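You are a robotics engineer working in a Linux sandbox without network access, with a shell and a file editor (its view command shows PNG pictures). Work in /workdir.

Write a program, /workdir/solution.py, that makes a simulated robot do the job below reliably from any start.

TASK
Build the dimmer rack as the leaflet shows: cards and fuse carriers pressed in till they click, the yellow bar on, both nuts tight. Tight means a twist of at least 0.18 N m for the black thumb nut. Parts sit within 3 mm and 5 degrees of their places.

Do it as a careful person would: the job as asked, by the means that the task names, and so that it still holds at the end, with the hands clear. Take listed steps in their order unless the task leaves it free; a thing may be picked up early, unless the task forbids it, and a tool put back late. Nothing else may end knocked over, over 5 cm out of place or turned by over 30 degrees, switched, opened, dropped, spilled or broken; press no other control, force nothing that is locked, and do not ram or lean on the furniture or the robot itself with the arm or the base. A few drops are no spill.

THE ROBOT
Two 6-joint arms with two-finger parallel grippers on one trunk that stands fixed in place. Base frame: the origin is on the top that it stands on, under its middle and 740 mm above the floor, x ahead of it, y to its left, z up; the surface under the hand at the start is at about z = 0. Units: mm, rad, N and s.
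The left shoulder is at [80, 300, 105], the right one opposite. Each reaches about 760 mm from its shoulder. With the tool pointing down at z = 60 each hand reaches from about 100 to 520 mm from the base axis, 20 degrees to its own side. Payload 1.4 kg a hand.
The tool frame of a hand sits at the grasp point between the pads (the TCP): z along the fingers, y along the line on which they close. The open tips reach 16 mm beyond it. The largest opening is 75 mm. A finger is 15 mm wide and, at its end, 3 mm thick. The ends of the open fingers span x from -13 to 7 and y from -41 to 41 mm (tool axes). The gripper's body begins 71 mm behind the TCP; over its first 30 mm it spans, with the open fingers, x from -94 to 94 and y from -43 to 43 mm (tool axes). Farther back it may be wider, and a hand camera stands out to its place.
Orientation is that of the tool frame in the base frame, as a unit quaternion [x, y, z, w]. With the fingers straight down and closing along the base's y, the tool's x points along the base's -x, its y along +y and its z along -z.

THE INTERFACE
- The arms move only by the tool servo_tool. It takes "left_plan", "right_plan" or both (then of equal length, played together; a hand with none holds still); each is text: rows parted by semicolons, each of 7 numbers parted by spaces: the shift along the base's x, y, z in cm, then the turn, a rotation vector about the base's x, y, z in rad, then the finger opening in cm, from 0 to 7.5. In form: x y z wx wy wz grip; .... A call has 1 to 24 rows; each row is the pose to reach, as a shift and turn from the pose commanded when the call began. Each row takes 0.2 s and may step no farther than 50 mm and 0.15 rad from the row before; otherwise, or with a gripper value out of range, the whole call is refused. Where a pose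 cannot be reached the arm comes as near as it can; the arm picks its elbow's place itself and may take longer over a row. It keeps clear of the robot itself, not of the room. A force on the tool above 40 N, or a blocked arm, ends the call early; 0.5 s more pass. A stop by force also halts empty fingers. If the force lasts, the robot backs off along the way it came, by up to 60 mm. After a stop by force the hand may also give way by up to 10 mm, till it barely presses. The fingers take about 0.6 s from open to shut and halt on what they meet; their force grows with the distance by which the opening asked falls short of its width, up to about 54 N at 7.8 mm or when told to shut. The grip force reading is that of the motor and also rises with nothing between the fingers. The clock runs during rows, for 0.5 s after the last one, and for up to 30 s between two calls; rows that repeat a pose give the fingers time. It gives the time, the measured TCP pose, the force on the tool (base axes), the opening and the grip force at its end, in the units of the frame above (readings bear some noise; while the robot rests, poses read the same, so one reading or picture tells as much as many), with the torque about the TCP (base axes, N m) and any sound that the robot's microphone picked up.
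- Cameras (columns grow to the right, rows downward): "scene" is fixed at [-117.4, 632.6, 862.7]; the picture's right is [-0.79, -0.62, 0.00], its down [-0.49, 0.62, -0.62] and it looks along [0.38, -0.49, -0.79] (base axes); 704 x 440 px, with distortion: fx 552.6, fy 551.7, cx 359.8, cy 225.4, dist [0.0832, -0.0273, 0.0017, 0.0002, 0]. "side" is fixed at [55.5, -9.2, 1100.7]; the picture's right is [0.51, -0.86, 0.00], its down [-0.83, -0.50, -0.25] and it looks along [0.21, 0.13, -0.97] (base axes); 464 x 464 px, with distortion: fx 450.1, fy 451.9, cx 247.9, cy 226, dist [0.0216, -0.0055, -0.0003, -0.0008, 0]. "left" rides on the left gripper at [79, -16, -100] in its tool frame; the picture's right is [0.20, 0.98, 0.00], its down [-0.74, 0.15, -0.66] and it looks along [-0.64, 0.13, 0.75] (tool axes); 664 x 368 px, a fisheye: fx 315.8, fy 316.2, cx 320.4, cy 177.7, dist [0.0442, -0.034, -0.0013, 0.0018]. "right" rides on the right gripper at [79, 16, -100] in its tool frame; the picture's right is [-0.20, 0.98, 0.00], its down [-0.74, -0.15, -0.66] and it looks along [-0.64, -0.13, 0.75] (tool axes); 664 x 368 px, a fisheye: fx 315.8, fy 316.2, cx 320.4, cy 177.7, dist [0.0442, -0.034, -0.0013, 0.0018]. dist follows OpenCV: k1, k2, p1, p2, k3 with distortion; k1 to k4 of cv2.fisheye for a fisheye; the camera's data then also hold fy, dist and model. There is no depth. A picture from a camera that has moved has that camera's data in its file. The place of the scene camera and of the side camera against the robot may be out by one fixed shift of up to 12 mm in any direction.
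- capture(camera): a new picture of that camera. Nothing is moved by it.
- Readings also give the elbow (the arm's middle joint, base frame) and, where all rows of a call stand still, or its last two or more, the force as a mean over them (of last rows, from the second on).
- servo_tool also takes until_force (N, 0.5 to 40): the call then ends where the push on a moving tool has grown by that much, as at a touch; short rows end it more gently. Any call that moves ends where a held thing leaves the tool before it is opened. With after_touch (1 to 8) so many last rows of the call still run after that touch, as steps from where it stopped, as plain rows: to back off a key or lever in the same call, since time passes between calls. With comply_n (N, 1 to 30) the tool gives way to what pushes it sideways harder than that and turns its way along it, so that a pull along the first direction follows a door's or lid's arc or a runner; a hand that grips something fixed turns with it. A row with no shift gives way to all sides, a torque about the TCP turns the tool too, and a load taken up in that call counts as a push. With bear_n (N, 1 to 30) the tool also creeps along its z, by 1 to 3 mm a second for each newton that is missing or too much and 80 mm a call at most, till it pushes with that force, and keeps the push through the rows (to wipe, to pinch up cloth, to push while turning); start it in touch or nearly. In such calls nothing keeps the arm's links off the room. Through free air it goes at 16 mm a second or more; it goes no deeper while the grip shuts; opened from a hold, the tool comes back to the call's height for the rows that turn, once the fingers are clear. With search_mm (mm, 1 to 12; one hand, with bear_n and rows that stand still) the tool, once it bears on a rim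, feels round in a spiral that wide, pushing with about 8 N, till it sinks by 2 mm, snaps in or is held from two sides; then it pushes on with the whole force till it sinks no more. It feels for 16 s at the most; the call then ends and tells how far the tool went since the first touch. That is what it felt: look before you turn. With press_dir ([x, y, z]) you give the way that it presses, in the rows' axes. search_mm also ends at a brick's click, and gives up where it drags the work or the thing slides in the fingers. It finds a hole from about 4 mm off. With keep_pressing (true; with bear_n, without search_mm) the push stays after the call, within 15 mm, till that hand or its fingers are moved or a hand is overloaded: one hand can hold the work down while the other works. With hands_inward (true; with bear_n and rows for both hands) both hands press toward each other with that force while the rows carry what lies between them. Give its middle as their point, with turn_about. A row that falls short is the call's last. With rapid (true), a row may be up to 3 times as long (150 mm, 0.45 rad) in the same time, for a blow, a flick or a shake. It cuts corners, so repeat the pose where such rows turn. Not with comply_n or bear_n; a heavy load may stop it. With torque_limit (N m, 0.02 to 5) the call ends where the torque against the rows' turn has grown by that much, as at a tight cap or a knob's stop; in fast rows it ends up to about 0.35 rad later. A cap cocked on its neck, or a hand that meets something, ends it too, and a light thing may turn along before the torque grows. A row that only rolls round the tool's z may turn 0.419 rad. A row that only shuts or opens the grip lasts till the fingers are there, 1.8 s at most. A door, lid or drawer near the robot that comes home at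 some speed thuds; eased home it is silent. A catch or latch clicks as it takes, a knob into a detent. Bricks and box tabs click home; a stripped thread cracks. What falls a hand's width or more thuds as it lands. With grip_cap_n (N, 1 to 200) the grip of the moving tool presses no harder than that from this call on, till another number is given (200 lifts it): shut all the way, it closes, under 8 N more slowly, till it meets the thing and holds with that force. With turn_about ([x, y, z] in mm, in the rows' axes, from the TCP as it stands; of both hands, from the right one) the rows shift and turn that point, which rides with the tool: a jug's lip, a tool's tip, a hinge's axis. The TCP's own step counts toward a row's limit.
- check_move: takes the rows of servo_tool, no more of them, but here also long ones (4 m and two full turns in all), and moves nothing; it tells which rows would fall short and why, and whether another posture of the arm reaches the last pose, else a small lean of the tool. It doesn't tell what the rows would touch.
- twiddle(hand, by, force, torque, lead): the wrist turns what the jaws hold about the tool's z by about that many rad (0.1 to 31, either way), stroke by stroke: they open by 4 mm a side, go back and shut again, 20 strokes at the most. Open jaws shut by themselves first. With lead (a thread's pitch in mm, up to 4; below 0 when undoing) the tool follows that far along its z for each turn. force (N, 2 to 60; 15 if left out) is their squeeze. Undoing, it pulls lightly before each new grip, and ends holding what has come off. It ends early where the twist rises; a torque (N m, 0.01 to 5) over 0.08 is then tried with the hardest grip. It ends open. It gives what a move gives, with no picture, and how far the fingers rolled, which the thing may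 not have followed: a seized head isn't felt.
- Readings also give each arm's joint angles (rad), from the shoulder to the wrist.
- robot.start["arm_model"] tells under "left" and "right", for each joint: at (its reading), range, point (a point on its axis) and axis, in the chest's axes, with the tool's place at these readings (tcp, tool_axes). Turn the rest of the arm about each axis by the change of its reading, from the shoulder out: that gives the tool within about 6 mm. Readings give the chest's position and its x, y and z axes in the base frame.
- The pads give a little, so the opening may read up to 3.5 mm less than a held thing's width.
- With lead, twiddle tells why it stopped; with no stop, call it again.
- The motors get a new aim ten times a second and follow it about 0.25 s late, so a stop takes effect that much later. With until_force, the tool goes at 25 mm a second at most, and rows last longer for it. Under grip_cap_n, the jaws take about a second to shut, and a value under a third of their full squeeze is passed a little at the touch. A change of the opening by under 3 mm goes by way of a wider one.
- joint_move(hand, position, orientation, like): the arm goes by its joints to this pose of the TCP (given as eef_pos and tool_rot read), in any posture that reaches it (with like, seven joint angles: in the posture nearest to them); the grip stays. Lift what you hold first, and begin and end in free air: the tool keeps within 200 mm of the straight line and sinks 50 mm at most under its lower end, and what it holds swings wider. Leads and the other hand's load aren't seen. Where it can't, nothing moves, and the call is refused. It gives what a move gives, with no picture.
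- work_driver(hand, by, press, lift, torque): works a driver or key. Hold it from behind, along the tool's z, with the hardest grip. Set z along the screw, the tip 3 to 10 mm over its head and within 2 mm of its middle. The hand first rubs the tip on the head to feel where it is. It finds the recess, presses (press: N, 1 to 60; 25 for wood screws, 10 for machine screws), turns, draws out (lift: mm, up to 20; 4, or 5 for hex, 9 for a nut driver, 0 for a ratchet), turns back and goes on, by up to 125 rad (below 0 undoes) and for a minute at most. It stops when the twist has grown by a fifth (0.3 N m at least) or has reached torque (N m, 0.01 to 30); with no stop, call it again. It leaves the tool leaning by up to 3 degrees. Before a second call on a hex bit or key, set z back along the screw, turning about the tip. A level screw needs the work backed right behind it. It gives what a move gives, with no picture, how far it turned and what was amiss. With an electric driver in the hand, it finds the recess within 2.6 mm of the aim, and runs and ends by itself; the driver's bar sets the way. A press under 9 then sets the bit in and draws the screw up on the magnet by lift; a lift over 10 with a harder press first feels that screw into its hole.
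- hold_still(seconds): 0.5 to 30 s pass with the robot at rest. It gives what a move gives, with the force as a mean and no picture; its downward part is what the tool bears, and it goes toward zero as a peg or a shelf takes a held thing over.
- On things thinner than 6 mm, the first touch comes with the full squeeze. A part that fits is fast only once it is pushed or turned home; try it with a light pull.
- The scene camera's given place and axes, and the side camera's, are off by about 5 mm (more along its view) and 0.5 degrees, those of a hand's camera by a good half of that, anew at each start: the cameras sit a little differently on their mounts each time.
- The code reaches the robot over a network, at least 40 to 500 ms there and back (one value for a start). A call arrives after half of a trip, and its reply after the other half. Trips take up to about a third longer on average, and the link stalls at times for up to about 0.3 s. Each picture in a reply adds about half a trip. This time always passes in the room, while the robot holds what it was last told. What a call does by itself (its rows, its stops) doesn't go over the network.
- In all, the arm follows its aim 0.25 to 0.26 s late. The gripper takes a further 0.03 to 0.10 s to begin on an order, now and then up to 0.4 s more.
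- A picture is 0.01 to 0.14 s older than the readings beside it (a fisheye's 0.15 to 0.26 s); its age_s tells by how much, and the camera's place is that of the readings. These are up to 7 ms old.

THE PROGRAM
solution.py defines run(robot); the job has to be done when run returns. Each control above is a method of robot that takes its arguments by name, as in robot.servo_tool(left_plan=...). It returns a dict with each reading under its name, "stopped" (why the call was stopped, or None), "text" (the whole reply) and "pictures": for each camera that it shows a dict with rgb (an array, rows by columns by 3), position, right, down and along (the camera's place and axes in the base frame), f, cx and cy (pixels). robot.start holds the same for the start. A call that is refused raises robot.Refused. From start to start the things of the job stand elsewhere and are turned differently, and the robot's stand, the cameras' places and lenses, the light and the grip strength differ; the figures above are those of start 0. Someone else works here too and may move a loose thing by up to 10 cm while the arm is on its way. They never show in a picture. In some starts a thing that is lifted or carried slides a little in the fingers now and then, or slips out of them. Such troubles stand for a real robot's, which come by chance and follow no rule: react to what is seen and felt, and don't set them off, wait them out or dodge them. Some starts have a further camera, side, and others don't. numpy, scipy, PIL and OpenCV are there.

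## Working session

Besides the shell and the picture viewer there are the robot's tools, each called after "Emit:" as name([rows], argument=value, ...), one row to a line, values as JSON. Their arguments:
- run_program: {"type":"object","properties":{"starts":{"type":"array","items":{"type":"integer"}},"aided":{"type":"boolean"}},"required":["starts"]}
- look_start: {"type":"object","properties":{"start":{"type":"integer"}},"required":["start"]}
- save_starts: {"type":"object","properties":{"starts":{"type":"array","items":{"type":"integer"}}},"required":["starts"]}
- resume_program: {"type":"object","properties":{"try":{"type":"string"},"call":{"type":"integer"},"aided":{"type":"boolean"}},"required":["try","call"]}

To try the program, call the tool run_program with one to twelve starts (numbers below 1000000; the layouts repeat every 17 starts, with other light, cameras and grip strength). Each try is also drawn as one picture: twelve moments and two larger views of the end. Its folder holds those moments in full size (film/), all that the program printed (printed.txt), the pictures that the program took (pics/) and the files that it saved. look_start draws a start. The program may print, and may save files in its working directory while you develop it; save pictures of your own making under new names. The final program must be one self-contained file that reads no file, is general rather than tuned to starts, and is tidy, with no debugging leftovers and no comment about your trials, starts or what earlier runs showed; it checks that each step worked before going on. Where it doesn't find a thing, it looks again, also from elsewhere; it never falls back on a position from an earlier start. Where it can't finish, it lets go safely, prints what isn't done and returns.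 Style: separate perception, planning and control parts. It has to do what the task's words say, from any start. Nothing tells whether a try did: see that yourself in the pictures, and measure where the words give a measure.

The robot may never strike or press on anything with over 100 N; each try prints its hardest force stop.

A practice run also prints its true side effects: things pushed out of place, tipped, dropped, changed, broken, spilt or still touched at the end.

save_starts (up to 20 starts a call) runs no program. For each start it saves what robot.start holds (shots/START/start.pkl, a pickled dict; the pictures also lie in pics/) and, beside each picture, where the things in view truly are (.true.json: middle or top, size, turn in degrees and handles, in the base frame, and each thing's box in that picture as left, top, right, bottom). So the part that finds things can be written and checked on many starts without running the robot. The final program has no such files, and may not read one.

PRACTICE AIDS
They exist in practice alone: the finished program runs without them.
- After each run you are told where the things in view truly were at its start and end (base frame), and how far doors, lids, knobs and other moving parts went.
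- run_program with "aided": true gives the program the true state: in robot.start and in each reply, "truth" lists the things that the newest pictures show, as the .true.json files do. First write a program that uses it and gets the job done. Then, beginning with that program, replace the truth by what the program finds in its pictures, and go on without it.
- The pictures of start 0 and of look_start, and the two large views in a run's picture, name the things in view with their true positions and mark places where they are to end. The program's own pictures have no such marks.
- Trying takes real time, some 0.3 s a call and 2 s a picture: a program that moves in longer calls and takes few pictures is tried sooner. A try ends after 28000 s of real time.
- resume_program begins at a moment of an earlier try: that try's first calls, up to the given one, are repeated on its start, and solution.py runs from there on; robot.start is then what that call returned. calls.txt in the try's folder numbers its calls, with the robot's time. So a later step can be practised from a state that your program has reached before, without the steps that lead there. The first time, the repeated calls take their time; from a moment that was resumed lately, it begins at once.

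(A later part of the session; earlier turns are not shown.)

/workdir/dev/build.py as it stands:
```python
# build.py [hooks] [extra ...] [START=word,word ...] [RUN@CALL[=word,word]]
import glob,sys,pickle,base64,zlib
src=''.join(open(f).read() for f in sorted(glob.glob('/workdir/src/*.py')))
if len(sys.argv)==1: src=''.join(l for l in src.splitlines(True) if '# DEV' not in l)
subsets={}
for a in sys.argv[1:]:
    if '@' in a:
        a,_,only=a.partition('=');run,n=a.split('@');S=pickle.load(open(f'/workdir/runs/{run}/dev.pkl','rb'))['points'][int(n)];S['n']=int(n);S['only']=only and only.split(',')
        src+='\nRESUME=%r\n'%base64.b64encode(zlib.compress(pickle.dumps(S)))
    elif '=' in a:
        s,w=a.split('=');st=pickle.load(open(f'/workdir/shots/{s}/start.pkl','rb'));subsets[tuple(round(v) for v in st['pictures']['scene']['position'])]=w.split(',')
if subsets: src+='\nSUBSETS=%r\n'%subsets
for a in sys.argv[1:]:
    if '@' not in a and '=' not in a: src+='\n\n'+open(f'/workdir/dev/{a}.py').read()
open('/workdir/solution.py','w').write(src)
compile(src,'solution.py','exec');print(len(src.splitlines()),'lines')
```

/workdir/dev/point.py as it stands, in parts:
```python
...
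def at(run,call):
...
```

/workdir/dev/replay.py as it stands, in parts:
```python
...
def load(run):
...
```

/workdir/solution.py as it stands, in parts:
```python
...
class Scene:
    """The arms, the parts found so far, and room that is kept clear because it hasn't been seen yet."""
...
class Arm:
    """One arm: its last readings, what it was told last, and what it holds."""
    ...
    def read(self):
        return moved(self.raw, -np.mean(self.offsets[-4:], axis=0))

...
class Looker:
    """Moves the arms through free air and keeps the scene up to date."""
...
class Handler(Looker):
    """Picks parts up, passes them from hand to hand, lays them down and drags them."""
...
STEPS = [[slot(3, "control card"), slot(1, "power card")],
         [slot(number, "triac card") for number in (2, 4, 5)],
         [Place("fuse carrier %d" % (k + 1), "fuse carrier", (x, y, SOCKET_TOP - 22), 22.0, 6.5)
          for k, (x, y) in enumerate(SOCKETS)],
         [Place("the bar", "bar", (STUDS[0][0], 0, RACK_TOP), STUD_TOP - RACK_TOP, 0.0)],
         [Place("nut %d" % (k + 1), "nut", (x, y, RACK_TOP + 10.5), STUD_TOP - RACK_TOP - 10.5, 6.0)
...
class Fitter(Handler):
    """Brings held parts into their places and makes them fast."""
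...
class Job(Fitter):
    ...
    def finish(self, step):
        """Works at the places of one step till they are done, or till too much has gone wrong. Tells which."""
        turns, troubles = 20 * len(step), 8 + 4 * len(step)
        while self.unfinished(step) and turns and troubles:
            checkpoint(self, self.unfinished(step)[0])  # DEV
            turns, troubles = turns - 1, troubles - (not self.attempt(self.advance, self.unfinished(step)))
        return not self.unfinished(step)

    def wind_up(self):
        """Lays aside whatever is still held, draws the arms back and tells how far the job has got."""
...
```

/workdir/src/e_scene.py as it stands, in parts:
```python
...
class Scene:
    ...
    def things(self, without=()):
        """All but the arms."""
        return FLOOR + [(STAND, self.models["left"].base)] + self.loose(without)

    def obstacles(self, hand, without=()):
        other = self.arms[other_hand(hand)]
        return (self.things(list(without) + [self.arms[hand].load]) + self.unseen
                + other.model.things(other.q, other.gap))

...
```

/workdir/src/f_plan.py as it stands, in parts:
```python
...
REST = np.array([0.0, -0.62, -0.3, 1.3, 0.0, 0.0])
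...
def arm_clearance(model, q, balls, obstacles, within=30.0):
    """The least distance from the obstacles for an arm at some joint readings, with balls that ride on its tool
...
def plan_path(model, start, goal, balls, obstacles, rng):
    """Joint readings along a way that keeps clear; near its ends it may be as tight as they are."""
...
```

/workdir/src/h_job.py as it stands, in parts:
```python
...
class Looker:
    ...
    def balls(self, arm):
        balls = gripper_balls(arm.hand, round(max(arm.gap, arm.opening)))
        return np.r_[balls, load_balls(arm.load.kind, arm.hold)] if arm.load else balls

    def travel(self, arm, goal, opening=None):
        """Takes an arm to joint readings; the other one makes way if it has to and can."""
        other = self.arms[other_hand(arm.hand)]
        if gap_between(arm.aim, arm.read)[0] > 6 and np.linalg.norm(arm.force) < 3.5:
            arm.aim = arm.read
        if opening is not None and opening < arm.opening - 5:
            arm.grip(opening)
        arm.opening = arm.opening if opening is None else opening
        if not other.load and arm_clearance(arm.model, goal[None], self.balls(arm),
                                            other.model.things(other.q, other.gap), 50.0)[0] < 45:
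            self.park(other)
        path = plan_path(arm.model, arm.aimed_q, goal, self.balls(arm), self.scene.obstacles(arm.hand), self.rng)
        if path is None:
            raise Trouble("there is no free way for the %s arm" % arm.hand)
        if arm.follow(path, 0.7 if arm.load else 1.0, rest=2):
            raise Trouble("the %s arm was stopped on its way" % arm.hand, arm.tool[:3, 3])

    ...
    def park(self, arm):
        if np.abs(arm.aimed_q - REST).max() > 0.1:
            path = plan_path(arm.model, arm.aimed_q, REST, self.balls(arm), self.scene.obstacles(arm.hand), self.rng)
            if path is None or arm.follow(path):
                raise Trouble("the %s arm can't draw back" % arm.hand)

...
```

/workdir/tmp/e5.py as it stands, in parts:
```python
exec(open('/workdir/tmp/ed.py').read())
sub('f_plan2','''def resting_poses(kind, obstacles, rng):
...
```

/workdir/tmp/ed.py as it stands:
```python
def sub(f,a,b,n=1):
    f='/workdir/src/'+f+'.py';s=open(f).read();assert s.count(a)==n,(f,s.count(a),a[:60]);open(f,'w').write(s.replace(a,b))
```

```bash
cd /workdir; cat > dev/names.py <<'E'
import ast,builtins,sys,re
src=open('/workdir/solution.py').read();t=ast.parse(src)
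defs=set(dir(builtins));uses={};attrs={}
for n in ast.walk(t):
    if isinstance(n,(ast.FunctionDef,ast.ClassDef)): defs.add(n.name)
    elif isinstance(n,ast.arg): defs.add(n.arg)
    elif isinstance(n,ast.alias): defs.add((n.asname or n.name).split('.')[0])
    elif isinstance(n,ast.ExceptHandler) and n.name: defs.add(n.name)
    elif isinstance(n,ast.Name):
        if isinstance(n.ctx,ast.Store): defs.add(n.id)
        else: uses[n.id]=n.lineno
    elif isinstance(n,ast.Attribute) and isinstance(n.ctx,ast.Load): attrs[n.attr]=1
print('undefined',{k:v for k,v in uses.items() if k not in defs})
print('unused',[d for d in defs-set(dir(builtins)) if d not in uses and d not in attrs and not d.startswith('_')])
print('unused attrs',{n.attr for n in ast.walk(t) if isinstance(n,ast.Attribute) and isinstance(n.ctx,ast.Store) and n.attr not in attrs})
print('long lines',[i+1 for i,l in enumerate(src.splitlines()) if len(l)>120])
E
cat > dev/dry.py <<'E'
# dry.py RUN [noclick]: plays the job from the first checkpoint with a robot that only follows its rows
exec(open('/workdir/dev/point.py').read());import traceback,types
def log(*a):
    if any(w in str(a[0]) for w in('route','TROUBLE','drag','confirm')): print(*a)
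D=pickle.load(open(f'/workdir/runs/{sys.argv[1]}/dev.pkl','rb'));job,sc,D=at(sys.argv[1],min(D['points']))
Scene.look=lambda s,h:types.SimpleNamespace(hand=h,sighting=True)
Scene.locate=lambda *a:True;Scene.strays=lambda *a:[];Looker.note=lambda *a:None
W={};_take=Handler.take
def take(s,arm,part,tool,grips,grip,*a): W[arm.hand]=grips.width[grip]-.5;_take(s,arm,part,tool,grips,grip,*a)
Handler.take=take
_stroke=Fitter.stroke
def stroke(s,arm,*a): W[arm.hand]=25;r=_stroke(s,arm,*a);return r[0],r[1],True
Fitter.stroke=stroke
_t=Arm.take
def t(s,r): _t(s,r);s.gap=max(s.gap,W.get(s.hand,0))
Arm.take=t
_p=Arm.push
def p(s,f): s.clicks+=f>=12 and(len(sys.argv)<3 or not s.load);s.aim=s.read;return False
Arm.push=p;Fitter.tighten=lambda *a:True
_c=Fitter.confirm
def c(s,part,place,T,v): return _c(s,part,place,place.T if part.kind=='nut' and part.place else T,v)
Fitter.confirm=c
for step in STEPS:
    if not job.finish(step): break
job.wind_up();print(time.process_time())
E
python3 dev/build.py; python3 dev/names.py; python3 dev/dry.py 020_start11 noclick | cut -c1-170 | tail -70
```

```text
2564 lines
undefined {}
unused []
unused attrs set()
long lines [461, 687, 1222, 1240, 1430, 1459, 1490, 1533, 1614, 1670, 1678, 1680, 1717]
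  route power card [-234.78  325.24   13.19] pick left pass the power card in slot 1 cost 4.1 w2@[-42.  10.  79.] z[ 0. -1.  0.] x[ 1.  0. -0.] w11@[ 9.  0. 92.] z[ 0.5  
  route power card [-234.8   325.27   53.18] held left pass the power card in slot 1 cost 2.6 w2@[-42.  10.  79.] z[-0. -1.  0.] x[ 1. -0. -0.] w11@[ 9.  0. 92.] z[ 0.5  
  route power card [-64.66 220.17 210.71] held right fit the power card in slot 1 cost 0.2 w11@[ 9.  0. 92.] z[ 0.5  0.  -0.9] x[-0.9 -0.  -0.5] False [-20.01  60.   122.
      confirm the power card in slot 1 True (np.float64(2.2469334198890888e-14), np.float64(6.499999999999972)) False 
      confirm the power card in slot 1 True (np.float64(2.2469334198890888e-14), np.float64(-2.842170943040401e-14)) True 
  drag control card [-229.69  -57.55    8.9 ] right [ 0.  0. -1.] [13.89 78.78  0.  ]
      dragged [13.89 78.78  0.  ] [13.89 78.78  0.  ] F [0 0 0] 
  route control card [-215.8    21.24    8.9 ] pick left pass the control card in slot 3 cost 4.1 w2@[-43.  10.  79.] z[ 0.3 -1.   0. ] x[-1.  -0.3  0. ] w11@[ 9.  0. 92.
  route control card [-215.79   21.26   48.88] held left pass the control card in slot 3 cost 2.4 w2@[-43.  10.  79.] z[ 0.3 -1.   0. ] x[-1.  -0.3  0. ] w11@[ 9.  0. 92.
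  route control card [  5.03 173.91 188.47] held right fit the control card in slot 3 cost 0.2 w11@[ 9.  0. 92.] z[ 0.5  0.  -0.9] x[-0.9 -0.  -0.5] False [-20.    -0.   
      confirm the control card in slot 3 True (np.float64(1.585075489778419e-14), np.float64(6.499999999999943)) False 
      confirm the control card in slot 3 True (np.float64(1.585075489778419e-14), np.float64(-7.105427357601002e-14)) True 
  route triac card [ -5.06 188.56  60.43] pick right fit the triac card in slot 2 cost 1.2 w11@[ 9.  0. 92.] z[ 0.5  0.  -0.9] x[-0.9  0.  -0.5] False [-20.    30.   122.
  route triac card [ -5.06 188.56 100.47] held right fit the triac card in slot 2 cost 0.3 w11@[ 9.  0. 92.] z[ 0.5  0.  -0.9] x[-0.9  0.  -0.5] False [-20.    30.   122.
      confirm the triac card in slot 2 True (np.float64(7.944109290391274e-15), np.float64(6.500000000000028)) False 
      confirm the triac card in slot 2 True (np.float64(7.944109290391274e-15), np.float64(2.842170943040401e-14)) True 
  route triac card [-149.02  156.81   26.11] pick left pass the triac card in slot 4 cost 4.1 w2@[-41.  10.  79.] z[-0.3 -1.   0. ] x[ 1.  -0.3  0. ] w11@[ 9.  0. 92.] z[
TROUBLE there is no free way for the left arm 
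  route triac card [-149.02  156.81   26.11] pick left pass the triac card in slot 4 cost 4.2 w2@[46. 10. 79.] z[-0.3 -1.   0. ] x[ 1.  -0.3  0. ] w11@[ 9.  0. 92.] z[ 0.
TROUBLE there is no free way for the left arm 
  route triac card [-149.02  156.81   26.11] pick left pass the triac card in slot 4 cost 4.3 w2@[-26.  10.  79.] z[ 0. -1.  0.] x[ 1.  0. -0.] w11@[17.  0. 92.] z[ 0.5  
TROUBLE there is no free way for the left arm 
  route triac card [-149.02  156.81   26.11] pick left pass the triac card in slot 4 cost 4.8 w43@[10. -2. 98.] z[ 0.  -0.9  0.3] x[ 0.  -0.3 -0.9] w11@[ 9.  0. 92.] z[ 0
TROUBLE there is no free way for the left arm 
  route triac card [-149.02  156.81   26.11] pick left pass the triac card in slot 4 cost 5.0 w2@[44. 10. 79.] z[ 0.3 -1.   0. ] x[ 1.   0.3 -0. ] w11@[ 1.  0. 92.] z[ 0.
TROUBLE there is no free way for the left arm 
  route triac card [-149.02  156.81   26.11] pick left pass the triac card in slot 4 cost 5.3 w2@[-43.  10.  79.] z[ 0.3 -1.   0. ] x[ 1.   0.3 -0. ] w11@[ 9.  0. 92.] z[
  route triac card [-149.03  156.82   66.11] held left pass the triac card in slot 4 cost 2.8 w2@[-43.  10.  79.] z[ 0.3 -1.  -0. ] x[ 1.   0.3 -0. ] w11@[ 9.  0. 92.] z[
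  route triac card [-41.04 392.96 252.77] held right fit the triac card in slot 4 cost 0.4 w11@[ 9. -0. 92.] z[ 0.3  0.  -0.9] x[-0.9  0.  -0.3] False [-18.11 -30.   123.
      confirm the triac card in slot 4 True (np.float64(4.986471270604724e-14), np.float64(6.500000000000114)) False 
      confirm the triac card in slot 4 True (np.float64(4.986471270604724e-14), np.float64(1.2789769243681803e-13)) True 
  route triac card [ 129.26 -175.93   19.39] pick right lay the triac card in slot 5 cost 8.0 w43@[10. -2. 98.] z[ 0.  -0.9  0.3] x[ 0.  -0.3 -0.9] False [-193.18  274.87
  route triac card [ 129.27 -175.93   59.43] held right lay the triac card in slot 5 cost 6.0 w43@[10. -2. 98.] z[ 0.  -0.9  0.3] x[ 0.  -0.3 -0.9] False [-211.71  298.86
  route triac card [-253.69  282.81   11.31] pick left pass the triac card in slot 5 cost 4.4 w2@[-25.  10.  79.] z[-0.3 -1.   0. ] x[ 1.  -0.3  0. ] w11@[17.  0. 92.] z[
  route triac card [-253.7   282.82   51.3 ] held left pass the triac card in slot 5 cost 2.9 w2@[-25.  10.  79.] z[-0.3 -1.   0. ] x[ 1.  -0.3 -0. ] w11@[17.  0. 92.] z[
  route triac card [-175.    281.28  174.45] held right fit the triac card in slot 5 cost 0.4 w11@[17.  0. 92.] z[ 0.3 -0.  -0.9] x[-0.9  0.  -0.3] False [-10.11 -60.   1
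      confirm the triac card in slot 5 True (np.float64(1.9131948672901813e-14), np.float64(6.4999999999998295)) False 
      confirm the triac card in slot 5 True (np.float64(1.9131948672901813e-14), np.float64(-1.7053025658242404e-13)) True 
  route fuse carrier [-101.3  -436.14   20.54] pick right fit fuse carrier 1 cost 1.0 w16@[ 1.  0. 33.] z[-0.3  0.  -1. ] x[ 1.   0.  -0.3] False [-112.8    47.     72.59
  route fuse carrier [-101.3  -436.14   60.58] held right fit fuse carrier 1 cost 0.3 w16@[-0.  0. 33.] z[ 0.2 -0.2 -1. ] x[-0.7  0.7 -0.3] False [-112.8    47.01   72.63
      confirm fuse carrier 1 True (np.float64(7.105427357601002e-15), np.float64(6.500000000000057)) False 
      confirm fuse carrier 1 True (np.float64(7.105427357601002e-15), np.float64(5.684341886080802e-14)) True 
  route fuse carrier [ -90.24 -155.22   28.75] pick right fit fuse carrier 2 cost 1.1 w16@[ 0.  0. 30.] z[ 0.  0. -1.] x[-1.  0.  0.] False [-112.     0.    70.5]
  route fuse carrier [ -90.24 -155.22   68.77] held right fit fuse carrier 2 cost 0.6 w16@[ 0.  0. 31.] z[ 0.  0. -1.] x[-0.5 -0.9 -0. ] False [-112.      0.     70.51]
      confirm fuse carrier 2 True (np.float64(8.139075988719205e-16), np.float64(6.500000000000028)) False 
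      confirm fuse carrier 2 True (np.float64(8.136907584374234e-16), np.float64(2.842170943040401e-14)) True 
  route fuse carrier [-198.99 -173.36   21.44] pick right pass fuse carrier 3 cost 4.5 w7@[ 0.  0. 11.] z[-0.  0.  1.] x[ 1. -0.  0.] w16@[ 1.  0. 33.] z[-0.6  0.  -0.8] 
  route fuse carrier [-198.99 -173.36   61.44] held right pass fuse carrier 3 cost 3.4 w7@[-0.  0. 11.] z[ 0. -0.  1.] x[-0.9  0.5  0. ] w16@[ 1.  0. 33.] z[-0.6  0.  -0.
  route fuse carrier [-18.65 224.44 300.17] held left fit fuse carrier 3 cost 0.7 w16@[ 1. -0. 33.] z[-0.6 -0.  -0.8] x[ 0.8 -0.  -0.6] False [-113.89  -42.94   70.52]
      confirm fuse carrier 3 True (np.float64(7.105427357601002e-15), np.float64(6.499999999999929)) False 
      confirm fuse carrier 3 True (np.float64(7.105427357601002e-15), np.float64(-8.526512829121202e-14)) True 
  route bar [-120.32  251.73   23.19] pick right fit the bar cost 1.3 w14@[0. 1. 9.] z[ 0.  -0.3 -0.9] x[ 0.   0.9 -0.3] False [-68.    -4.79 120.66]
  route bar [-120.32  251.73   63.23] held right fit the bar cost 0.9 w14@[ 0. -1.  9.] z[ 0.   0.3 -0.9] x[ 0.  -0.9 -0.3] False [-68.    -4.78 120.69]
      confirm the bar True (np.float64(3.1776437161565096e-14), np.float64(1.0658141036401503e-14)) False 
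  route nut [  93.29 -269.19   15.57] pick right fit nut 1 cost 1.0 w26@[-0.  0. 10.] z[-0.3  0.  -1. ] x[ 1.   0.  -0.3] False [-68.67 102.   132.66]
  route nut [  93.3  -269.19   55.61] held right fit nut 1 cost 0.3 w26@[ 0. -0. 10.] z[ 0.2 -0.2 -1. ] x[-0.7  0.7 -0.3] False [-68.67 102.01 132.7 ]
      confirm nut 1 True (np.float64(0.0), np.float64(5.999999999999972)) False 
      confirm nut 1 True (np.float64(0.0), np.float64(0.0)) False 
  route nut [ -25.08 -175.43   15.23] pick right fit nut 2 cost 1.2 w26@[-0.  0. 10.] z[-0.3  0.  -1. ] x[ 1.   0.  -0.3] False [ -70.59 -104.5   132.66]
  route nut [ -25.08 -175.44   55.25] held right fit nut 2 cost 0.4 w26@[ 0. -0. 10.] z[ 0.2 -0.1 -1. ] x[-0.9  0.3 -0.3] False [ -70.58 -104.5   132.68]
      confirm nut 2 True (np.float64(0.0), np.float64(6.0)) False 
      confirm nut 2 True (np.float64(0.0), np.float64(0.0)) False 
The rack is built.
101.17850516
```

```bash
cd /workdir; python3 - <<'E'
exec(open('/workdir/tmp/ed.py').read())
sub('h_job','''        if not other.load and arm_clearance(arm.model, goal[None], self.balls(arm),
                                            other.model.things(other.q, other.gap), 50.0)[0] < 45:
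            self.park(other)
        path = plan_path(arm.model, arm.aimed_q, goal, self.balls(arm), self.scene.obstacles(arm.hand), self.rng)
''','''        room = arm_clearance(arm.model, goal[None], self.balls(arm), other.model.things(other.q, other.gap), 50.0)[0]
        path = self.path(arm, goal) if other.load or room > 45 else None
        if path is None and not other.load:
            self.park(other)
            path = self.path(arm, goal)
''')
sub('h_job','''            path = plan_path(arm.model, arm.aimed_q, REST, self.balls(arm), self.scene.obstacles(arm.hand), self.rng)
''','''            path = self.path(arm, REST)
''')
sub('h_job','''    def travel(self, arm, goal, opening=None):''','''    def path(self, arm, goal):
        return plan_path(arm.model, arm.aimed_q, goal, self.balls(arm), self.scene.obstacles(arm.hand), self.rng)

    def travel(self, arm, goal, opening=None):''')
E
(python3 dev/dry.py 020_start11 noclick | grep -v confirm | cut -c1-120 | grep -B1 "TROUB\|rack is\|Not done" ) & python3 dev/dry.py 020_start9 | grep -v confirm | cut -c1-150 | grep -B1 "TROUB\|rack is\|Not done\|cramped\|drag" ; wait
```

```text
  route nut [ -25.08 -175.44   55.25] held right fit nut 2 cost 0.4 w26@[ 0. -0. 10.] z[ 0.2 -0.1 -1. ] x[-0.9  0.3 -0.3
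The rack is built.
  route control card [  75.84 -246.4    34.98] pick cramped right fit the control card in slot 3 cost 6.6 w11@[ 2.  0. 90.] z[ 0.9  0.  -0.5] x[-0.5  
--
  route fuse carrier [  27.16 -179.31   68.3 ] held right fit fuse carrier 2 cost 0.5 w16@[-1. -0. 33.] z[ 0.5 -0.  -0.9] x[-0.9 -0.  -0.5] False [-11
TROUBLE there is no free way for the right arm 
--
  route nut [ 96.12 -53.97  55.64] held right fit nut 2 cost 0.5 w26@[-0. -0. 10.] z[ 0.1  0.2 -1. ] x[-0.3 -0.9 -0.3] False [ -70.24 -105.79  132.66]
The rack is built.
```

```bash
cd /workdir; python3 dev/build.py hooks; cp -r src dev/old/src_022
```

```text
2672 lines
```

Emit:
run_program(starts=[45,47,48,49,50,46,43,40,38,39,36,34], aided=true)

```text
start 45: the program ran to its end; ended at 1512 s after 690 calls; force stops 0; side effects: none; picture: runs/022_start45/film.png
truly, at the start (base frame, mm): locking bar middle [255.0, 67.0, 23.0], turned -90.0 degrees; power card middle [141.0, 141.0, 12.0], turned 111.0 degrees; triac card middle [226.0, -28.0, 25.0], turned -11.0 degrees; control card middle [146.0, -242.0, 9.0], turned -156.0 degrees; triac card middle [504.0, -360.0, 20.0], turned -22.0 degrees; triac card middle [370.0, 4.0, 60.0], turned -90.0 degrees; fuse carrier middle [274.0, -621.0, 20.0], turned 110.0 degrees; fuse carrier middle [285.0, -340.0, 28.0], turned -126.0 degrees; fuse carrier middle [176.0, -358.0, 20.0], turned -104.0 degrees; black thumb nut middle [468.0, -454.0, 16.0], turned 82.0 degrees; black thumb nut middle [350.0, -360.0, 16.0], turned -143.0 degrees; dimmer rack case middle [325.0, -185.0, 66.0], turned -90.0 degrees; rack kitting board middle [375.0, -185.0, 22.0], turned -90.0 degrees; scrap tray middle [245.0, 495.0, 13.0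], turned -92.0 degrees; red thumb nut middle [375.0, 572.0, 83.0], turned -90.0 degrees; leaflet middle [668.0, -153.0, 133.0], turned -87.0 degrees
truly, at the end (base frame, mm): locking bar middle [307.0, -185.0, 108.0], turned -90.0 degrees; power card middle [350.0, -125.0, 72.0], turned -90.0 degrees; triac card middle [350.0, -215.0, 72.0], turned -90.0 degrees; control card middle [350.0, -185.0, 72.0], turned -90.0 degrees; triac card middle [350.0, -245.0, 72.0], turned -90.0 degrees; triac card middle [350.0, -155.0, 72.0], turned -90.0 degrees; fuse carrier middle [262.0, -134.0, 50.0], turned -110.0 degrees; fuse carrier middle [262.0, -184.0, 50.0], turned 43.0 degrees; fuse carrier middle [262.0, -234.0, 50.0], turned 147.0 degrees; black thumb nut middle [307.0, -81.0, 121.0], turned 121.0 degrees; black thumb nut middle [306.0, -289.0, 121.0], turned -148.0 degrees; dimmer rack case middle [324.0, -185.0, 66.0], turned -90.0 degrees
The rack is built.
calls 690 views 161 cpu 144 real 2823

start 47: the program ran to its end; ended at 1490 s after 689 calls; force stops 0; side effects: none; picture: runs/022_start47/film.png
truly, at the start (base frame, mm): locking bar middle [255.0, 167.0, 23.0], turned -90.0 degrees; power card middle [354.0, 119.0, 34.0], turned -11.0 degrees; triac card middle [358.0, 294.0, 11.0], turned -109.0 degrees; control card middle [369.0, -382.0, 16.0], turned -127.0 degrees; triac card middle [370.0, -276.0, 60.0], turned -90.0 degrees; triac card middle [169.0, -13.0, 12.0], turned -93.0 degrees; fuse carrier middle [168.0, -465.0, 20.0], turned 32.0 degrees; fuse carrier middle [271.0, -467.0, 11.0], turned -20.0 degrees; fuse carrier middle [207.0, -227.0, 20.0], turned -123.0 degrees; black thumb nut middle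 [114.0, -214.0, 8.0], turned 6.0 degrees; black thumb nut middle [237.0, -409.0, 16.0], turned 174.0 degrees; dimmer rack case middle [325.0, -85.0, 66.0], turned -90.0 degrees; rack kitting board middle [375.0, -85.0, 22.0], turned -90.0 degrees; leaflet middle [654.0, -128.0, 133.0], turned -92.0 degrees; scrap tray middle [245.0, 595.0, 13.0], turned -92.0 degrees; red thumb nut middle [375.0, 672.0, 83.0], turned -90.0 degrees
truly, at the end (base frame, mm): locking bar middle [307.0, -85.0, 108.0], turned -91.0 degrees; power card middle [350.0, -25.0, 72.0], turned -90.0 degrees; triac card middle [350.0, -145.0, 72.0], turned -90.0 degrees; control card middle [350.0, -85.0, 72.0], turned -90.0 degrees; triac card middle [350.0, -55.0, 72.0], turned -90.0 degrees; triac card middle [350.0, -115.0, 72.0], turned -90.0 degrees; fuse carrier middle [263.0, -35.0, 50.0], turned 161.0 degrees; fuse carrier middle [262.0, -135.0, 51.0], turned 175.0 degrees; fuse carrier middle [263.0, -85.0, 50.0], turned -122.0 degrees; black thumb nut middle [307.0, 19.0, 121.0], turned -104.0 degrees; black thumb nut middle [306.0, -189.0, 121.0], turned 132.0 degrees; dimmer rack case middle [325.0, -85.0, 66.0], turned -90.0 degrees
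The rack is built.
calls 689 views 160 cpu 326 real 3069

start 48: the program ran to its end; ended at 1707 s after 772 calls; force stops 0; side effects: none; picture: runs/022_start48/film.png
truly, at the start (base frame, mm): locking bar middle [205.0, 217.0, 23.0], turned -90.0 degrees; power card middle [302.0, 285.0, 34.0], turned -168.0 degrees; triac card middle [107.0, 190.0, 61.0], turned -136.0 degrees; control card middle [415.0, -320.0, 16.0], turned -16.0 degrees; triac card middle [320.0, -226.0, 60.0], turned -90.0 degrees; triac card middle [452.0, -7.0, 19.0], turned 95.0 degrees; fuse carrier middle [114.0, -74.0, 20.0], turned 43.0 degrees; fuse carrier middle [315.0, -343.0, 28.0], turned -21.0 degrees; fuse carrier middle [126.0, -212.0, 20.0], turned 148.0 degrees; black thumb nut middle [164.0, -343.0, 11.0], turned -42.0 degrees; black thumb nut middle [179.0, -215.0, 16.0], turned -143.0 degrees; dimmer rack case middle [275.0, -35.0, 66.0], turned -90.0 degrees; rack kitting board middle [325.0, -35.0, 22.0], turned -90.0 degrees; leaflet middle [609.0, -54.0, 133.0], turned -86.0 degrees; scrap tray middle [195.0, 645.0, 13.0], turned -92.0 degrees
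truly, at the end (base frame, mm): locking bar middle [255.0, -34.0, 108.0], turned -90.0 degrees; power card middle [300.0, 25.0, 72.0], turned -90.0 degrees; triac card middle [300.0, -95.0, 72.0], turned -90.0 degrees; control card middle [300.0, -35.0, 72.0], turned -90.0 degrees; triac card middle [300.0, -5.0, 72.0], turned -90.0 degrees; triac card middle [300.0, -65.0, 72.0], turned -90.0 degrees; fuse carrier middle [212.0, -35.0, 50.0], turned 48.0 degrees; fuse carrier middle [213.0, 15.0, 50.0], turned 63.0 degrees; fuse carrier middle [212.0, -85.0, 51.0], turned -51.0 degrees; black thumb nut middle [256.0, -139.0, 121.0], turned -95.0 degrees; black thumb nut middle [257.0, 69.0, 121.0], turned -95.0 degrees
The rack is built.
calls 772 views 188 cpu 139 real 3111

start 49: the program ran to its end; ended at 1625 s after 718 calls; force stops 0; side effects: none; picture: runs/022_start49/film.png
truly, at the start (base frame, mm): locking bar middle [255.0, 267.0, 23.0], turned -90.0 degrees; power card middle [456.0, 211.0, 42.0], turned -153.0 degrees; triac card middle [450.0, 259.0, 43.0], turned 44.0 degrees; control card middle [449.0, -212.0, 37.0], turned 169.0 degrees; triac card middle [317.0, -471.0, 12.0], turned -67.0 degrees; triac card middle [412.0, 379.0, 27.0], turned -91.0 degrees; fuse carrier middle [230.0, -209.0, 28.0], turned -18.0 degrees; fuse carrier middle [174.0, -296.0, 20.0], turned -114.0 degrees; fuse carrier middle [178.0, -119.0, 20.0], turned -30.0 degrees; black thumb nut middle [465.0, -47.0, 16.0], turned 71.0 degrees; black thumb nut middle [384.0, -328.0, 16.0], turned -141.0 degrees; dimmer rack case middle [325.0, 15.0, 66.0], turned -90.0 degrees; rack kitting board middle [375.0, 15.0, 22.0], turned -90.0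 degrees; leaflet middle [669.0, -93.0, 133.0], turned -87.0 degrees; scrap tray middle [245.0, 695.0, 13.0], turned -92.0 degrees
truly, at the end (base frame, mm): locking bar middle [307.0, 14.0, 108.0], turned -90.0 degrees; power card middle [350.0, 75.0, 72.0], turned -90.0 degrees; triac card middle [350.0, 45.0, 72.0], turned -90.0 degrees; control card middle [350.0, 15.0, 72.0], turned -90.0 degrees; triac card middle [350.0, -45.0, 72.0], turned -90.0 degrees; triac card middle [350.0, -15.0, 72.0], turned -90.0 degrees; fuse carrier middle [262.0, 15.0, 50.0], turned 31.0 degrees; fuse carrier middle [262.0, -35.0, 50.0], turned 73.0 degrees; fuse carrier middle [262.0, 65.0, 50.0], turned -5.0 degrees; black thumb nut middle [306.0, -89.0, 121.0], turned 58.0 degrees; black thumb nut middle [307.0, 119.0, 121.0], turned -19.0 degrees
The rack is built.
calls 718 views 168 cpu 141 real 2990

start 50: the program ran to its end; ended at 1427 s after 681 calls; force stops 0; side effects: none; picture: runs/022_start50/film.png
truly, at the start (base frame, mm): locking bar middle [255.0, 317.0, 23.0], turned -90.0 degrees; power card middle [370.0, 314.0, 60.0], turned -90.0 degrees; triac card middle [416.0, 405.0, 37.0], turned -91.0 degrees; control card middle [384.0, -77.0, 56.0], turned -90.0 degrees; triac card middle [398.0, -203.0, 36.0], turned -158.0 degrees; triac card middle [422.0, 255.0, 48.0], turned 167.0 degrees; fuse carrier middle [242.0, -128.0, 28.0], turned -74.0 degrees; fuse carrier middle [207.0, -232.0, 20.0], turned -172.0 degrees; fuse carrier middle [199.0, -67.0, 20.0], turned -86.0 degrees; black thumb nut middle [346.0, -292.0, 16.0], turned -99.0 degrees; black thumb nut middle [225.0, -327.0, 9.0], turned -152.0 degrees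; dimmer rack case middle [325.0, 65.0, 66.0], turned -90.0 degrees; rack kitting board middle [375.0, 65.0, 22.0], turned -90.0 degrees; leaflet middle [652.0, 21.0, 133.0], turned -90.0 degrees
truly, at the end (base frame, mm): locking bar middle [306.0, 65.0, 108.0], turned 90.0 degrees; power card middle [350.0, 125.0, 72.0], turned -90.0 degrees; triac card middle [350.0, 35.0, 72.0], turned -90.0 degrees; control card middle [350.0, 65.0, 72.0], turned -90.0 degrees; triac card middle [350.0, 95.0, 72.0], turned -90.0 degrees; triac card middle [350.0, 5.0, 72.0], turned -90.0 degrees; fuse carrier middle [262.0, 65.0, 50.0], turned -42.0 degrees; fuse carrier middle [262.0, 15.0, 50.0], turned -91.0 degrees; fuse carrier middle [263.0, 115.0, 50.0], turned -107.0 degrees; black thumb nut middle [307.0, 169.0, 121.0], turned -6.0 degrees; black thumb nut middle [306.0, -39.0, 121.0], turned -53.0 degrees
The rack is built.
calls 681 views 166 cpu 98 real 2658

start 46: the program ran to its end; ended at 1782 s after 750 calls; force stops 0; side effects: none; picture: runs/022_start46/film.png
truly, at the start (base frame, mm): locking bar middle [255.0, 267.0, 23.0], turned -90.0 degrees; power card middle [370.0, 264.0, 60.0], turned -90.0 degrees; triac card middle [478.0, 283.0, 20.0], turned 116.0 degrees; control card middle [472.0, -180.0, 16.0], turned -160.0 degrees; triac card middle [125.0, -65.0, 12.0], turned -179.0 degrees; triac card middle [333.0, 410.0, 17.0], turned -76.0 degrees; fuse carrier middle [248.0, -413.0, 20.0], turned 162.0 degrees; fuse carrier middle [330.0, -216.0, 28.0], turned -139.0 degrees; fuse carrier middle [365.0, -133.0, 28.0], turned 110.0 degrees; black thumb nut middle [159.0, -250.0, 8.0], turned -143.0 degrees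; black thumb nut middle [401.0, -342.0, 16.0], turned 81.0 degrees; dimmer rack case middle [325.0, 15.0, 66.0], turned -90.0 degrees; rack kitting board middle [375.0, 15.0, 22.0], turned -90.0 degrees; leaflet middle [667.0, 21.0, 133.0], turned -88.0 degrees; scrap tray middle [245.0, 695.0, 13.0], turned -92.0 degrees
truly, at the end (base frame, mm): locking bar middle [306.0, 16.0, 108.0], turned -90.0 degrees; power card middle [350.0, 75.0, 72.0], turned -90.0 degrees; triac card middle [350.0, -15.0, 72.0], turned -90.0 degrees; control card middle [350.0, 15.0, 72.0], turned -90.0 degrees; triac card middle [350.0, 45.0, 72.0], turned -90.0 degrees; triac card middle [350.0, -45.0, 72.0], turned -90.0 degrees; fuse carrier middle [262.0, 66.0, 50.0], turned -90.0 degrees; fuse carrier middle [262.0, -34.0, 50.0], turned -121.0 degrees; fuse carrier middle [262.0, 16.0, 50.0], turned -6.0 degrees; black thumb nut middle [306.0, -89.0, 121.0], turned -92.0 degrees; black thumb nut middle [306.0, 119.0, 121.0], turned 103.0 degrees
The rack is built.
calls 750 views 173 cpu 102 real 3125

start 43: the program ran to its end; ended at 1690 s after 752 calls; force stops 0; side effects: none; picture: runs/022_start43/film.png
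truly, at the start (base frame, mm): locking bar middle [255.0, 167.0, 23.0], turned -90.0 degrees; power card middle [127.0, 129.0, 12.0], turned -129.0 degrees; triac card middle [354.0, 228.0, 40.0], turned -165.0 degrees; control card middle [451.0, -331.0, 35.0], turned 15.0 degrees; triac card middle [228.0, -184.0, 35.0], turned 46.0 degrees; triac card middle [238.0, -37.0, 39.0], turned 3.0 degrees; fuse carrier middle [298.0, -332.0, 28.0], turned 89.0 degrees; fuse carrier middle [361.0, -428.0, 28.0], turned -138.0 degrees; fuse carrier middle [402.0, -264.0, 28.0], turned -166.0 degrees; black thumb nut middle [422.0, -410.0, 16.0], turned -120.0 degrees; black thumb nut middle [471.0, -139.0, 16.0], turned 24.0 degrees; dimmer rack case middle [325.0, -85.0, 66.0], turned -90.0 degrees; rack kitting board middle [375.0, -85.0, 22.0], turned -90.0 degrees; leaflet middle [658.0, -115.0, 133.0], turned -85.0 degrees; scrap tray middle [245.0, 595.0, 13.0], turned -92.0 degrees; red thumb nut middle [375.0, 672.0, 83.0], turned -90.0 degrees
truly, at the end (base frame, mm): locking bar middle [307.0, -85.0, 108.0], turned -90.0 degrees; power card middle [350.0, -25.0, 72.0], turned -90.0 degrees; triac card middle [350.0, -55.0, 72.0], turned -90.0 degrees; control card middle [350.0, -85.0, 72.0], turned -90.0 degrees; triac card middle [350.0, -145.0, 72.0], turned -90.0 degrees; triac card middle [350.0, -115.0, 72.0], turned -90.0 degrees; fuse carrier middle [262.0, -135.0, 50.0], turned 155.0 degrees; fuse carrier middle [263.0, -85.0, 50.0], turned 165.0 degrees; fuse carrier middle [263.0, -35.0, 50.0], turned -30.0 degrees; black thumb nut middle [306.0, -189.0, 121.0], turned 0.0 degrees
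The rack is built.
calls 752 views 185 cpu 212 real 3218

start 40: the program ran to its end; ended at 1546 s after 677 calls; force stops 0; side effects: none; picture: runs/022_start40/film.png
truly, at the start (base frame, mm): locking bar middle [255.0, 267.0, 23.0], turned -90.0 degrees; power card middle [512.0, 242.0, 22.0], turned 173.0 degrees; triac card middle [356.0, 319.0, 47.0], turned 117.0 degrees; control card middle [129.0, -75.0, 9.0], turned -122.0 degrees; triac card middle [274.0, -180.0, 58.0], turned -74.0 degrees; triac card middle [438.0, 342.0, 38.0], turned -153.0 degrees; fuse carrier middle [310.0, -260.0, 28.0], turned 104.0 degrees; fuse carrier middle [171.0, -239.0, 20.0], turned -4.0 degrees; fuse carrier middle [439.0, -124.0, 28.0], turned 177.0 degrees; black thumb nut middle [218.0, -242.0, 11.0], turned 179.0 degrees; black thumb nut middle [307.0, -372.0, 11.0], turned -168.0 degrees; dimmer rack case middle [325.0, 15.0, 66.0], turned -90.0 degrees; rack kitting board middle [375.0, 15.0, 22.0], turned -90.0 degrees; leaflet middle [654.0, 33.0, 133.0], turned -94.0 degrees; scrap tray middle [245.0, 695.0, 13.0], turned -92.0 degrees
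truly, at the end (base frame, mm): locking bar middle [306.0, 16.0, 108.0], turned -90.0 degrees; power card middle [350.0, 75.0, 72.0], turned -90.0 degrees; triac card middle [350.0, -45.0, 72.0], turned -90.0 degrees; control card middle [350.0, 15.0, 72.0], turned -90.0 degrees; triac card middle [350.0, 45.0, 72.0], turned -90.0 degrees; triac card middle [350.0, -15.0, 72.0], turned -90.0 degrees; fuse carrier middle [263.0, 66.0, 50.0], turned 106.0 degrees; fuse carrier middle [262.0, 16.0, 50.0], turned 92.0 degrees; fuse carrier middle [262.0, -34.0, 50.0], turned -107.0 degrees; black thumb nut middle [306.0, -89.0, 121.0], turned 40.0 degrees; black thumb nut middle [307.0, 119.0, 121.0], turned 28.0 degrees
The rack is built.
calls 677 views 153 cpu 138 real 2849

start 38: the program ran to its end; ended at 1521 s after 695 calls; force stops 0; side effects: none; picture: runs/022_start38/film.png
truly, at the start (base frame, mm): locking bar middle [255.0, 267.0, 23.0], turned -90.0 degrees; power card middle [143.0, 151.0, 12.0], turned 152.0 degrees; triac card middle [373.0, 364.0, 20.0], turned 145.0 degrees; control card middle [244.0, -359.0, 28.0], turned 42.0 degrees; triac card middle [320.0, -158.0, 39.0], turned -93.0 degrees; triac card middle [452.0, 337.0, 34.0], turned -1.0 degrees; fuse carrier middle [473.0, -68.0, 28.0], turned 173.0 degrees; fuse carrier middle [148.0, -286.0, 8.0], turned -113.0 degrees; fuse carrier middle [195.0, -214.0, 20.0], turned 90.0 degrees; black thumb nut middle [358.0, -299.0, 16.0], turned -55.0 degrees; black thumb nut middle [183.0, -59.0, 8.0], turned 43.0 degrees; dimmer rack case middle [325.0, 15.0, 66.0], turned -90.0 degrees; rack kitting board middle [375.0, 15.0, 22.0], turned -90.0 degrees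; leaflet middle [652.0, -45.0, 133.0], turned -93.0 degrees; scrap tray middle [245.0, 695.0, 13.0], turned -92.0 degrees
truly, at the end (base frame, mm): locking bar middle [305.0, 15.0, 108.0], turned -90.0 degrees; power card middle [350.0, 75.0, 72.0], turned -90.0 degrees; triac card middle [350.0, -15.0, 72.0], turned -90.0 degrees; control card middle [350.0, 15.0, 72.0], turned -90.0 degrees; triac card middle [350.0, -45.0, 72.0], turned -90.0 degrees; triac card middle [350.0, 45.0, 72.0], turned -90.0 degrees; fuse carrier middle [262.0, 15.0, 50.0], turned -175.0 degrees; fuse carrier middle [262.0, -35.0, 50.0], turned -72.0 degrees; fuse carrier middle [262.0, 65.0, 50.0], turned 158.0 degrees; black thumb nut middle [306.0, -89.0, 121.0], turned 13.0 degrees; black thumb nut middle [307.0, 119.0, 121.0], turned 31.0 degrees
The rack is built.
calls 695 views 167 cpu 129 real 2842

start 39: the program ran to its end; ended at 1502 s after 693 calls; force stops 0; side effects: none; picture: runs/022_start39/film.png
truly, at the start (base frame, mm): locking bar middle [255.0, 367.0, 23.0], turned -90.0 degrees; power card middle [377.0, 400.0, 35.0], turned -99.0 degrees; triac card middle [344.0, 473.0, 20.0], turned -82.0 degrees; control card middle [419.0, -65.0, 44.0], turned -100.0 degrees; triac card middle [175.0, -78.0, 15.0], turned 46.0 degrees; triac card middle [370.0, 304.0, 60.0], turned -90.0 degrees; fuse carrier middle [214.0, 71.0, 20.0], turned -80.0 degrees; fuse carrier middle [195.0, -277.0, 20.0], turned -143.0 degrees; fuse carrier middle [352.0, -33.0, 16.0], turned -132.0 degrees; black thumb nut middle [437.0, -190.0, 16.0], turned -26.0 degrees; black thumb nut middle [376.0, -214.0, 16.0], turned -10.0 degrees; dimmer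 rack case middle [325.0, 115.0, 66.0], turned -90.0 degrees; rack kitting board middle [375.0, 115.0, 22.0], turned -90.0 degrees; leaflet middle [661.0, 44.0, 133.0], turned -86.0 degrees
truly, at the end (base frame, mm): locking bar middle [307.0, 116.0, 108.0], turned 90.0 degrees; power card middle [350.0, 175.0, 72.0], turned -90.0 degrees; triac card middle [350.0, 55.0, 72.0], turned -90.0 degrees; control card middle [350.0, 115.0, 72.0], turned -90.0 degrees; triac card middle [350.0, 85.0, 72.0], turned -90.0 degrees; triac card middle [350.0, 145.0, 72.0], turned -90.0 degrees; fuse carrier middle [263.0, 165.0, 50.0], turned -6.0 degrees; fuse carrier middle [262.0, 115.0, 50.0], turned -142.0 degrees; fuse carrier middle [262.0, 65.0, 50.0], turned 15.0 degrees; black thumb nut middle [306.0, 11.0, 121.0], turned -17.0 degrees; black thumb nut middle [307.0, 219.0, 121.0], turned 59.0 degrees; dimmer rack case middle [324.0, 115.0, 66.0], turned -90.0 degrees
The rack is built.
calls 693 views 161 cpu 125 real 2779

start 36: the program ran to its end; ended at 1533 s after 701 calls; force stops 0; side effects: none; picture: runs/022_start36/film.png
truly, at the start (base frame, mm): locking bar middle [255.0, 267.0, 23.0], turned -90.0 degrees; power card middle [216.0, 77.0, 31.0], turned -22.0 degrees; triac card middle [407.0, 346.0, 37.0], turned -85.0 degrees; control card middle [207.0, -129.0, 18.0], turned 16.0 degrees; triac card middle [472.0, -183.0, 20.0], turned -164.0 degrees; triac card middle [516.0, 230.0, 19.0], turned 129.0 degrees; fuse carrier middle [285.0, -377.0, 20.0], turned 73.0 degrees; fuse carrier middle [290.0, -426.0, 20.0], turned 15.0 degrees; fuse carrier middle [341.0, -385.0, 20.0], turned -118.0 degrees; black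 thumb nut middle [454.0, 105.0, 16.0], turned -25.0 degrees; black thumb nut middle [287.0, -139.0, 16.0], turned 27.0 degrees; dimmer rack case middle [325.0, 15.0, 66.0], turned -90.0 degrees; rack kitting board middle [375.0, 15.0, 22.0], turned -90.0 degrees; leaflet middle [668.0, 88.0, 133.0], turned -86.0 degrees; scrap tray middle [245.0, 695.0, 13.0], turned -92.0 degrees
truly, at the end (base frame, mm): locking bar middle [306.0, 15.0, 108.0], turned -90.0 degrees; power card middle [351.0, 75.0, 72.0], turned -90.0 degrees; triac card middle [350.0, 45.0, 72.0], turned -90.0 degrees; control card middle [350.0, 15.0, 72.0], turned -90.0 degrees; triac card middle [350.0, -15.0, 72.0], turned -90.0 degrees; triac card middle [350.0, -45.0, 72.0], turned -90.0 degrees; fuse carrier middle [262.0, -35.0, 50.0], turned 172.0 degrees; fuse carrier middle [263.0, 15.0, 50.0], turned 115.0 degrees; fuse carrier middle [263.0, 65.0, 50.0], turned -45.0 degrees; black thumb nut middle [307.0, 119.0, 121.0], turned -107.0 degrees; black thumb nut middle [306.0, -89.0, 121.0], turned -13.0 degrees
The rack is built.
calls 701 views 173 cpu 102 real 2866

start 34: the program ran to its end; ended at 1537 s after 709 calls; force stops 0; side effects: none; picture: runs/022_start34/film.png
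truly, at the start (base frame, mm): locking bar middle [255.0, 367.0, 23.0], turned -90.0 degrees; power card middle [370.0, 364.0, 60.0], turned -90.0 degrees; triac card middle [365.0, 481.0, 20.0], turned 151.0 degrees; control card middle [348.0, -69.0, 36.0], turned -154.0 degrees; triac card middle [231.0, -231.0, 28.0], turned 7.0 degrees; triac card middle [414.0, 314.0, 43.0], turned 90.0 degrees; fuse carrier middle [179.0, 76.0, 20.0], turned 116.0 degrees; fuse carrier middle [158.0, -37.0, 20.0], turned 29.0 degrees; fuse carrier middle [232.0, -84.0, 16.0], turned 90.0 degrees; black thumb nut middle [252.0, -341.0, 8.0], turned -17.0 degrees; black thumb nut middle [470.0, 109.0, 16.0], turned 91.0 degrees; dimmer rack case middle [325.0, 115.0, 66.0], turned -90.0 degrees; rack kitting board middle [375.0, 115.0, 22.0], turned -90.0 degrees; leaflet middle [660.0, 159.0, 133.0], turned -96.0 degrees
truly, at the end (base frame, mm): locking bar middle [306.0, 116.0, 108.0], turned 90.0 degrees; power card middle [350.0, 175.0, 72.0], turned -90.0 degrees; triac card middle [350.0, 85.0, 72.0], turned -90.0 degrees; control card middle [351.0, 115.0, 73.0], turned -90.0 degrees; triac card middle [351.0, 145.0, 72.0], turned -90.0 degrees; triac card middle [350.0, 55.0, 72.0], turned -90.0 degrees; fuse carrier middle [263.0, 165.0, 50.0], turned 173.0 degrees; fuse carrier middle [263.0, 115.0, 50.0], turned 18.0 degrees; fuse carrier middle [263.0, 65.0, 50.0], turned 47.0 degrees; black thumb nut middle [307.0, 11.0, 121.0], turned 13.0 degrees; black thumb nut middle [307.0, 219.0, 121.0], turned 72.0 degrees; dimmer rack case middle [325.0, 115.0, 66.0], turned -90.0 degrees
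The rack is built.
calls 709 views 157 cpu 146 real 2830
```

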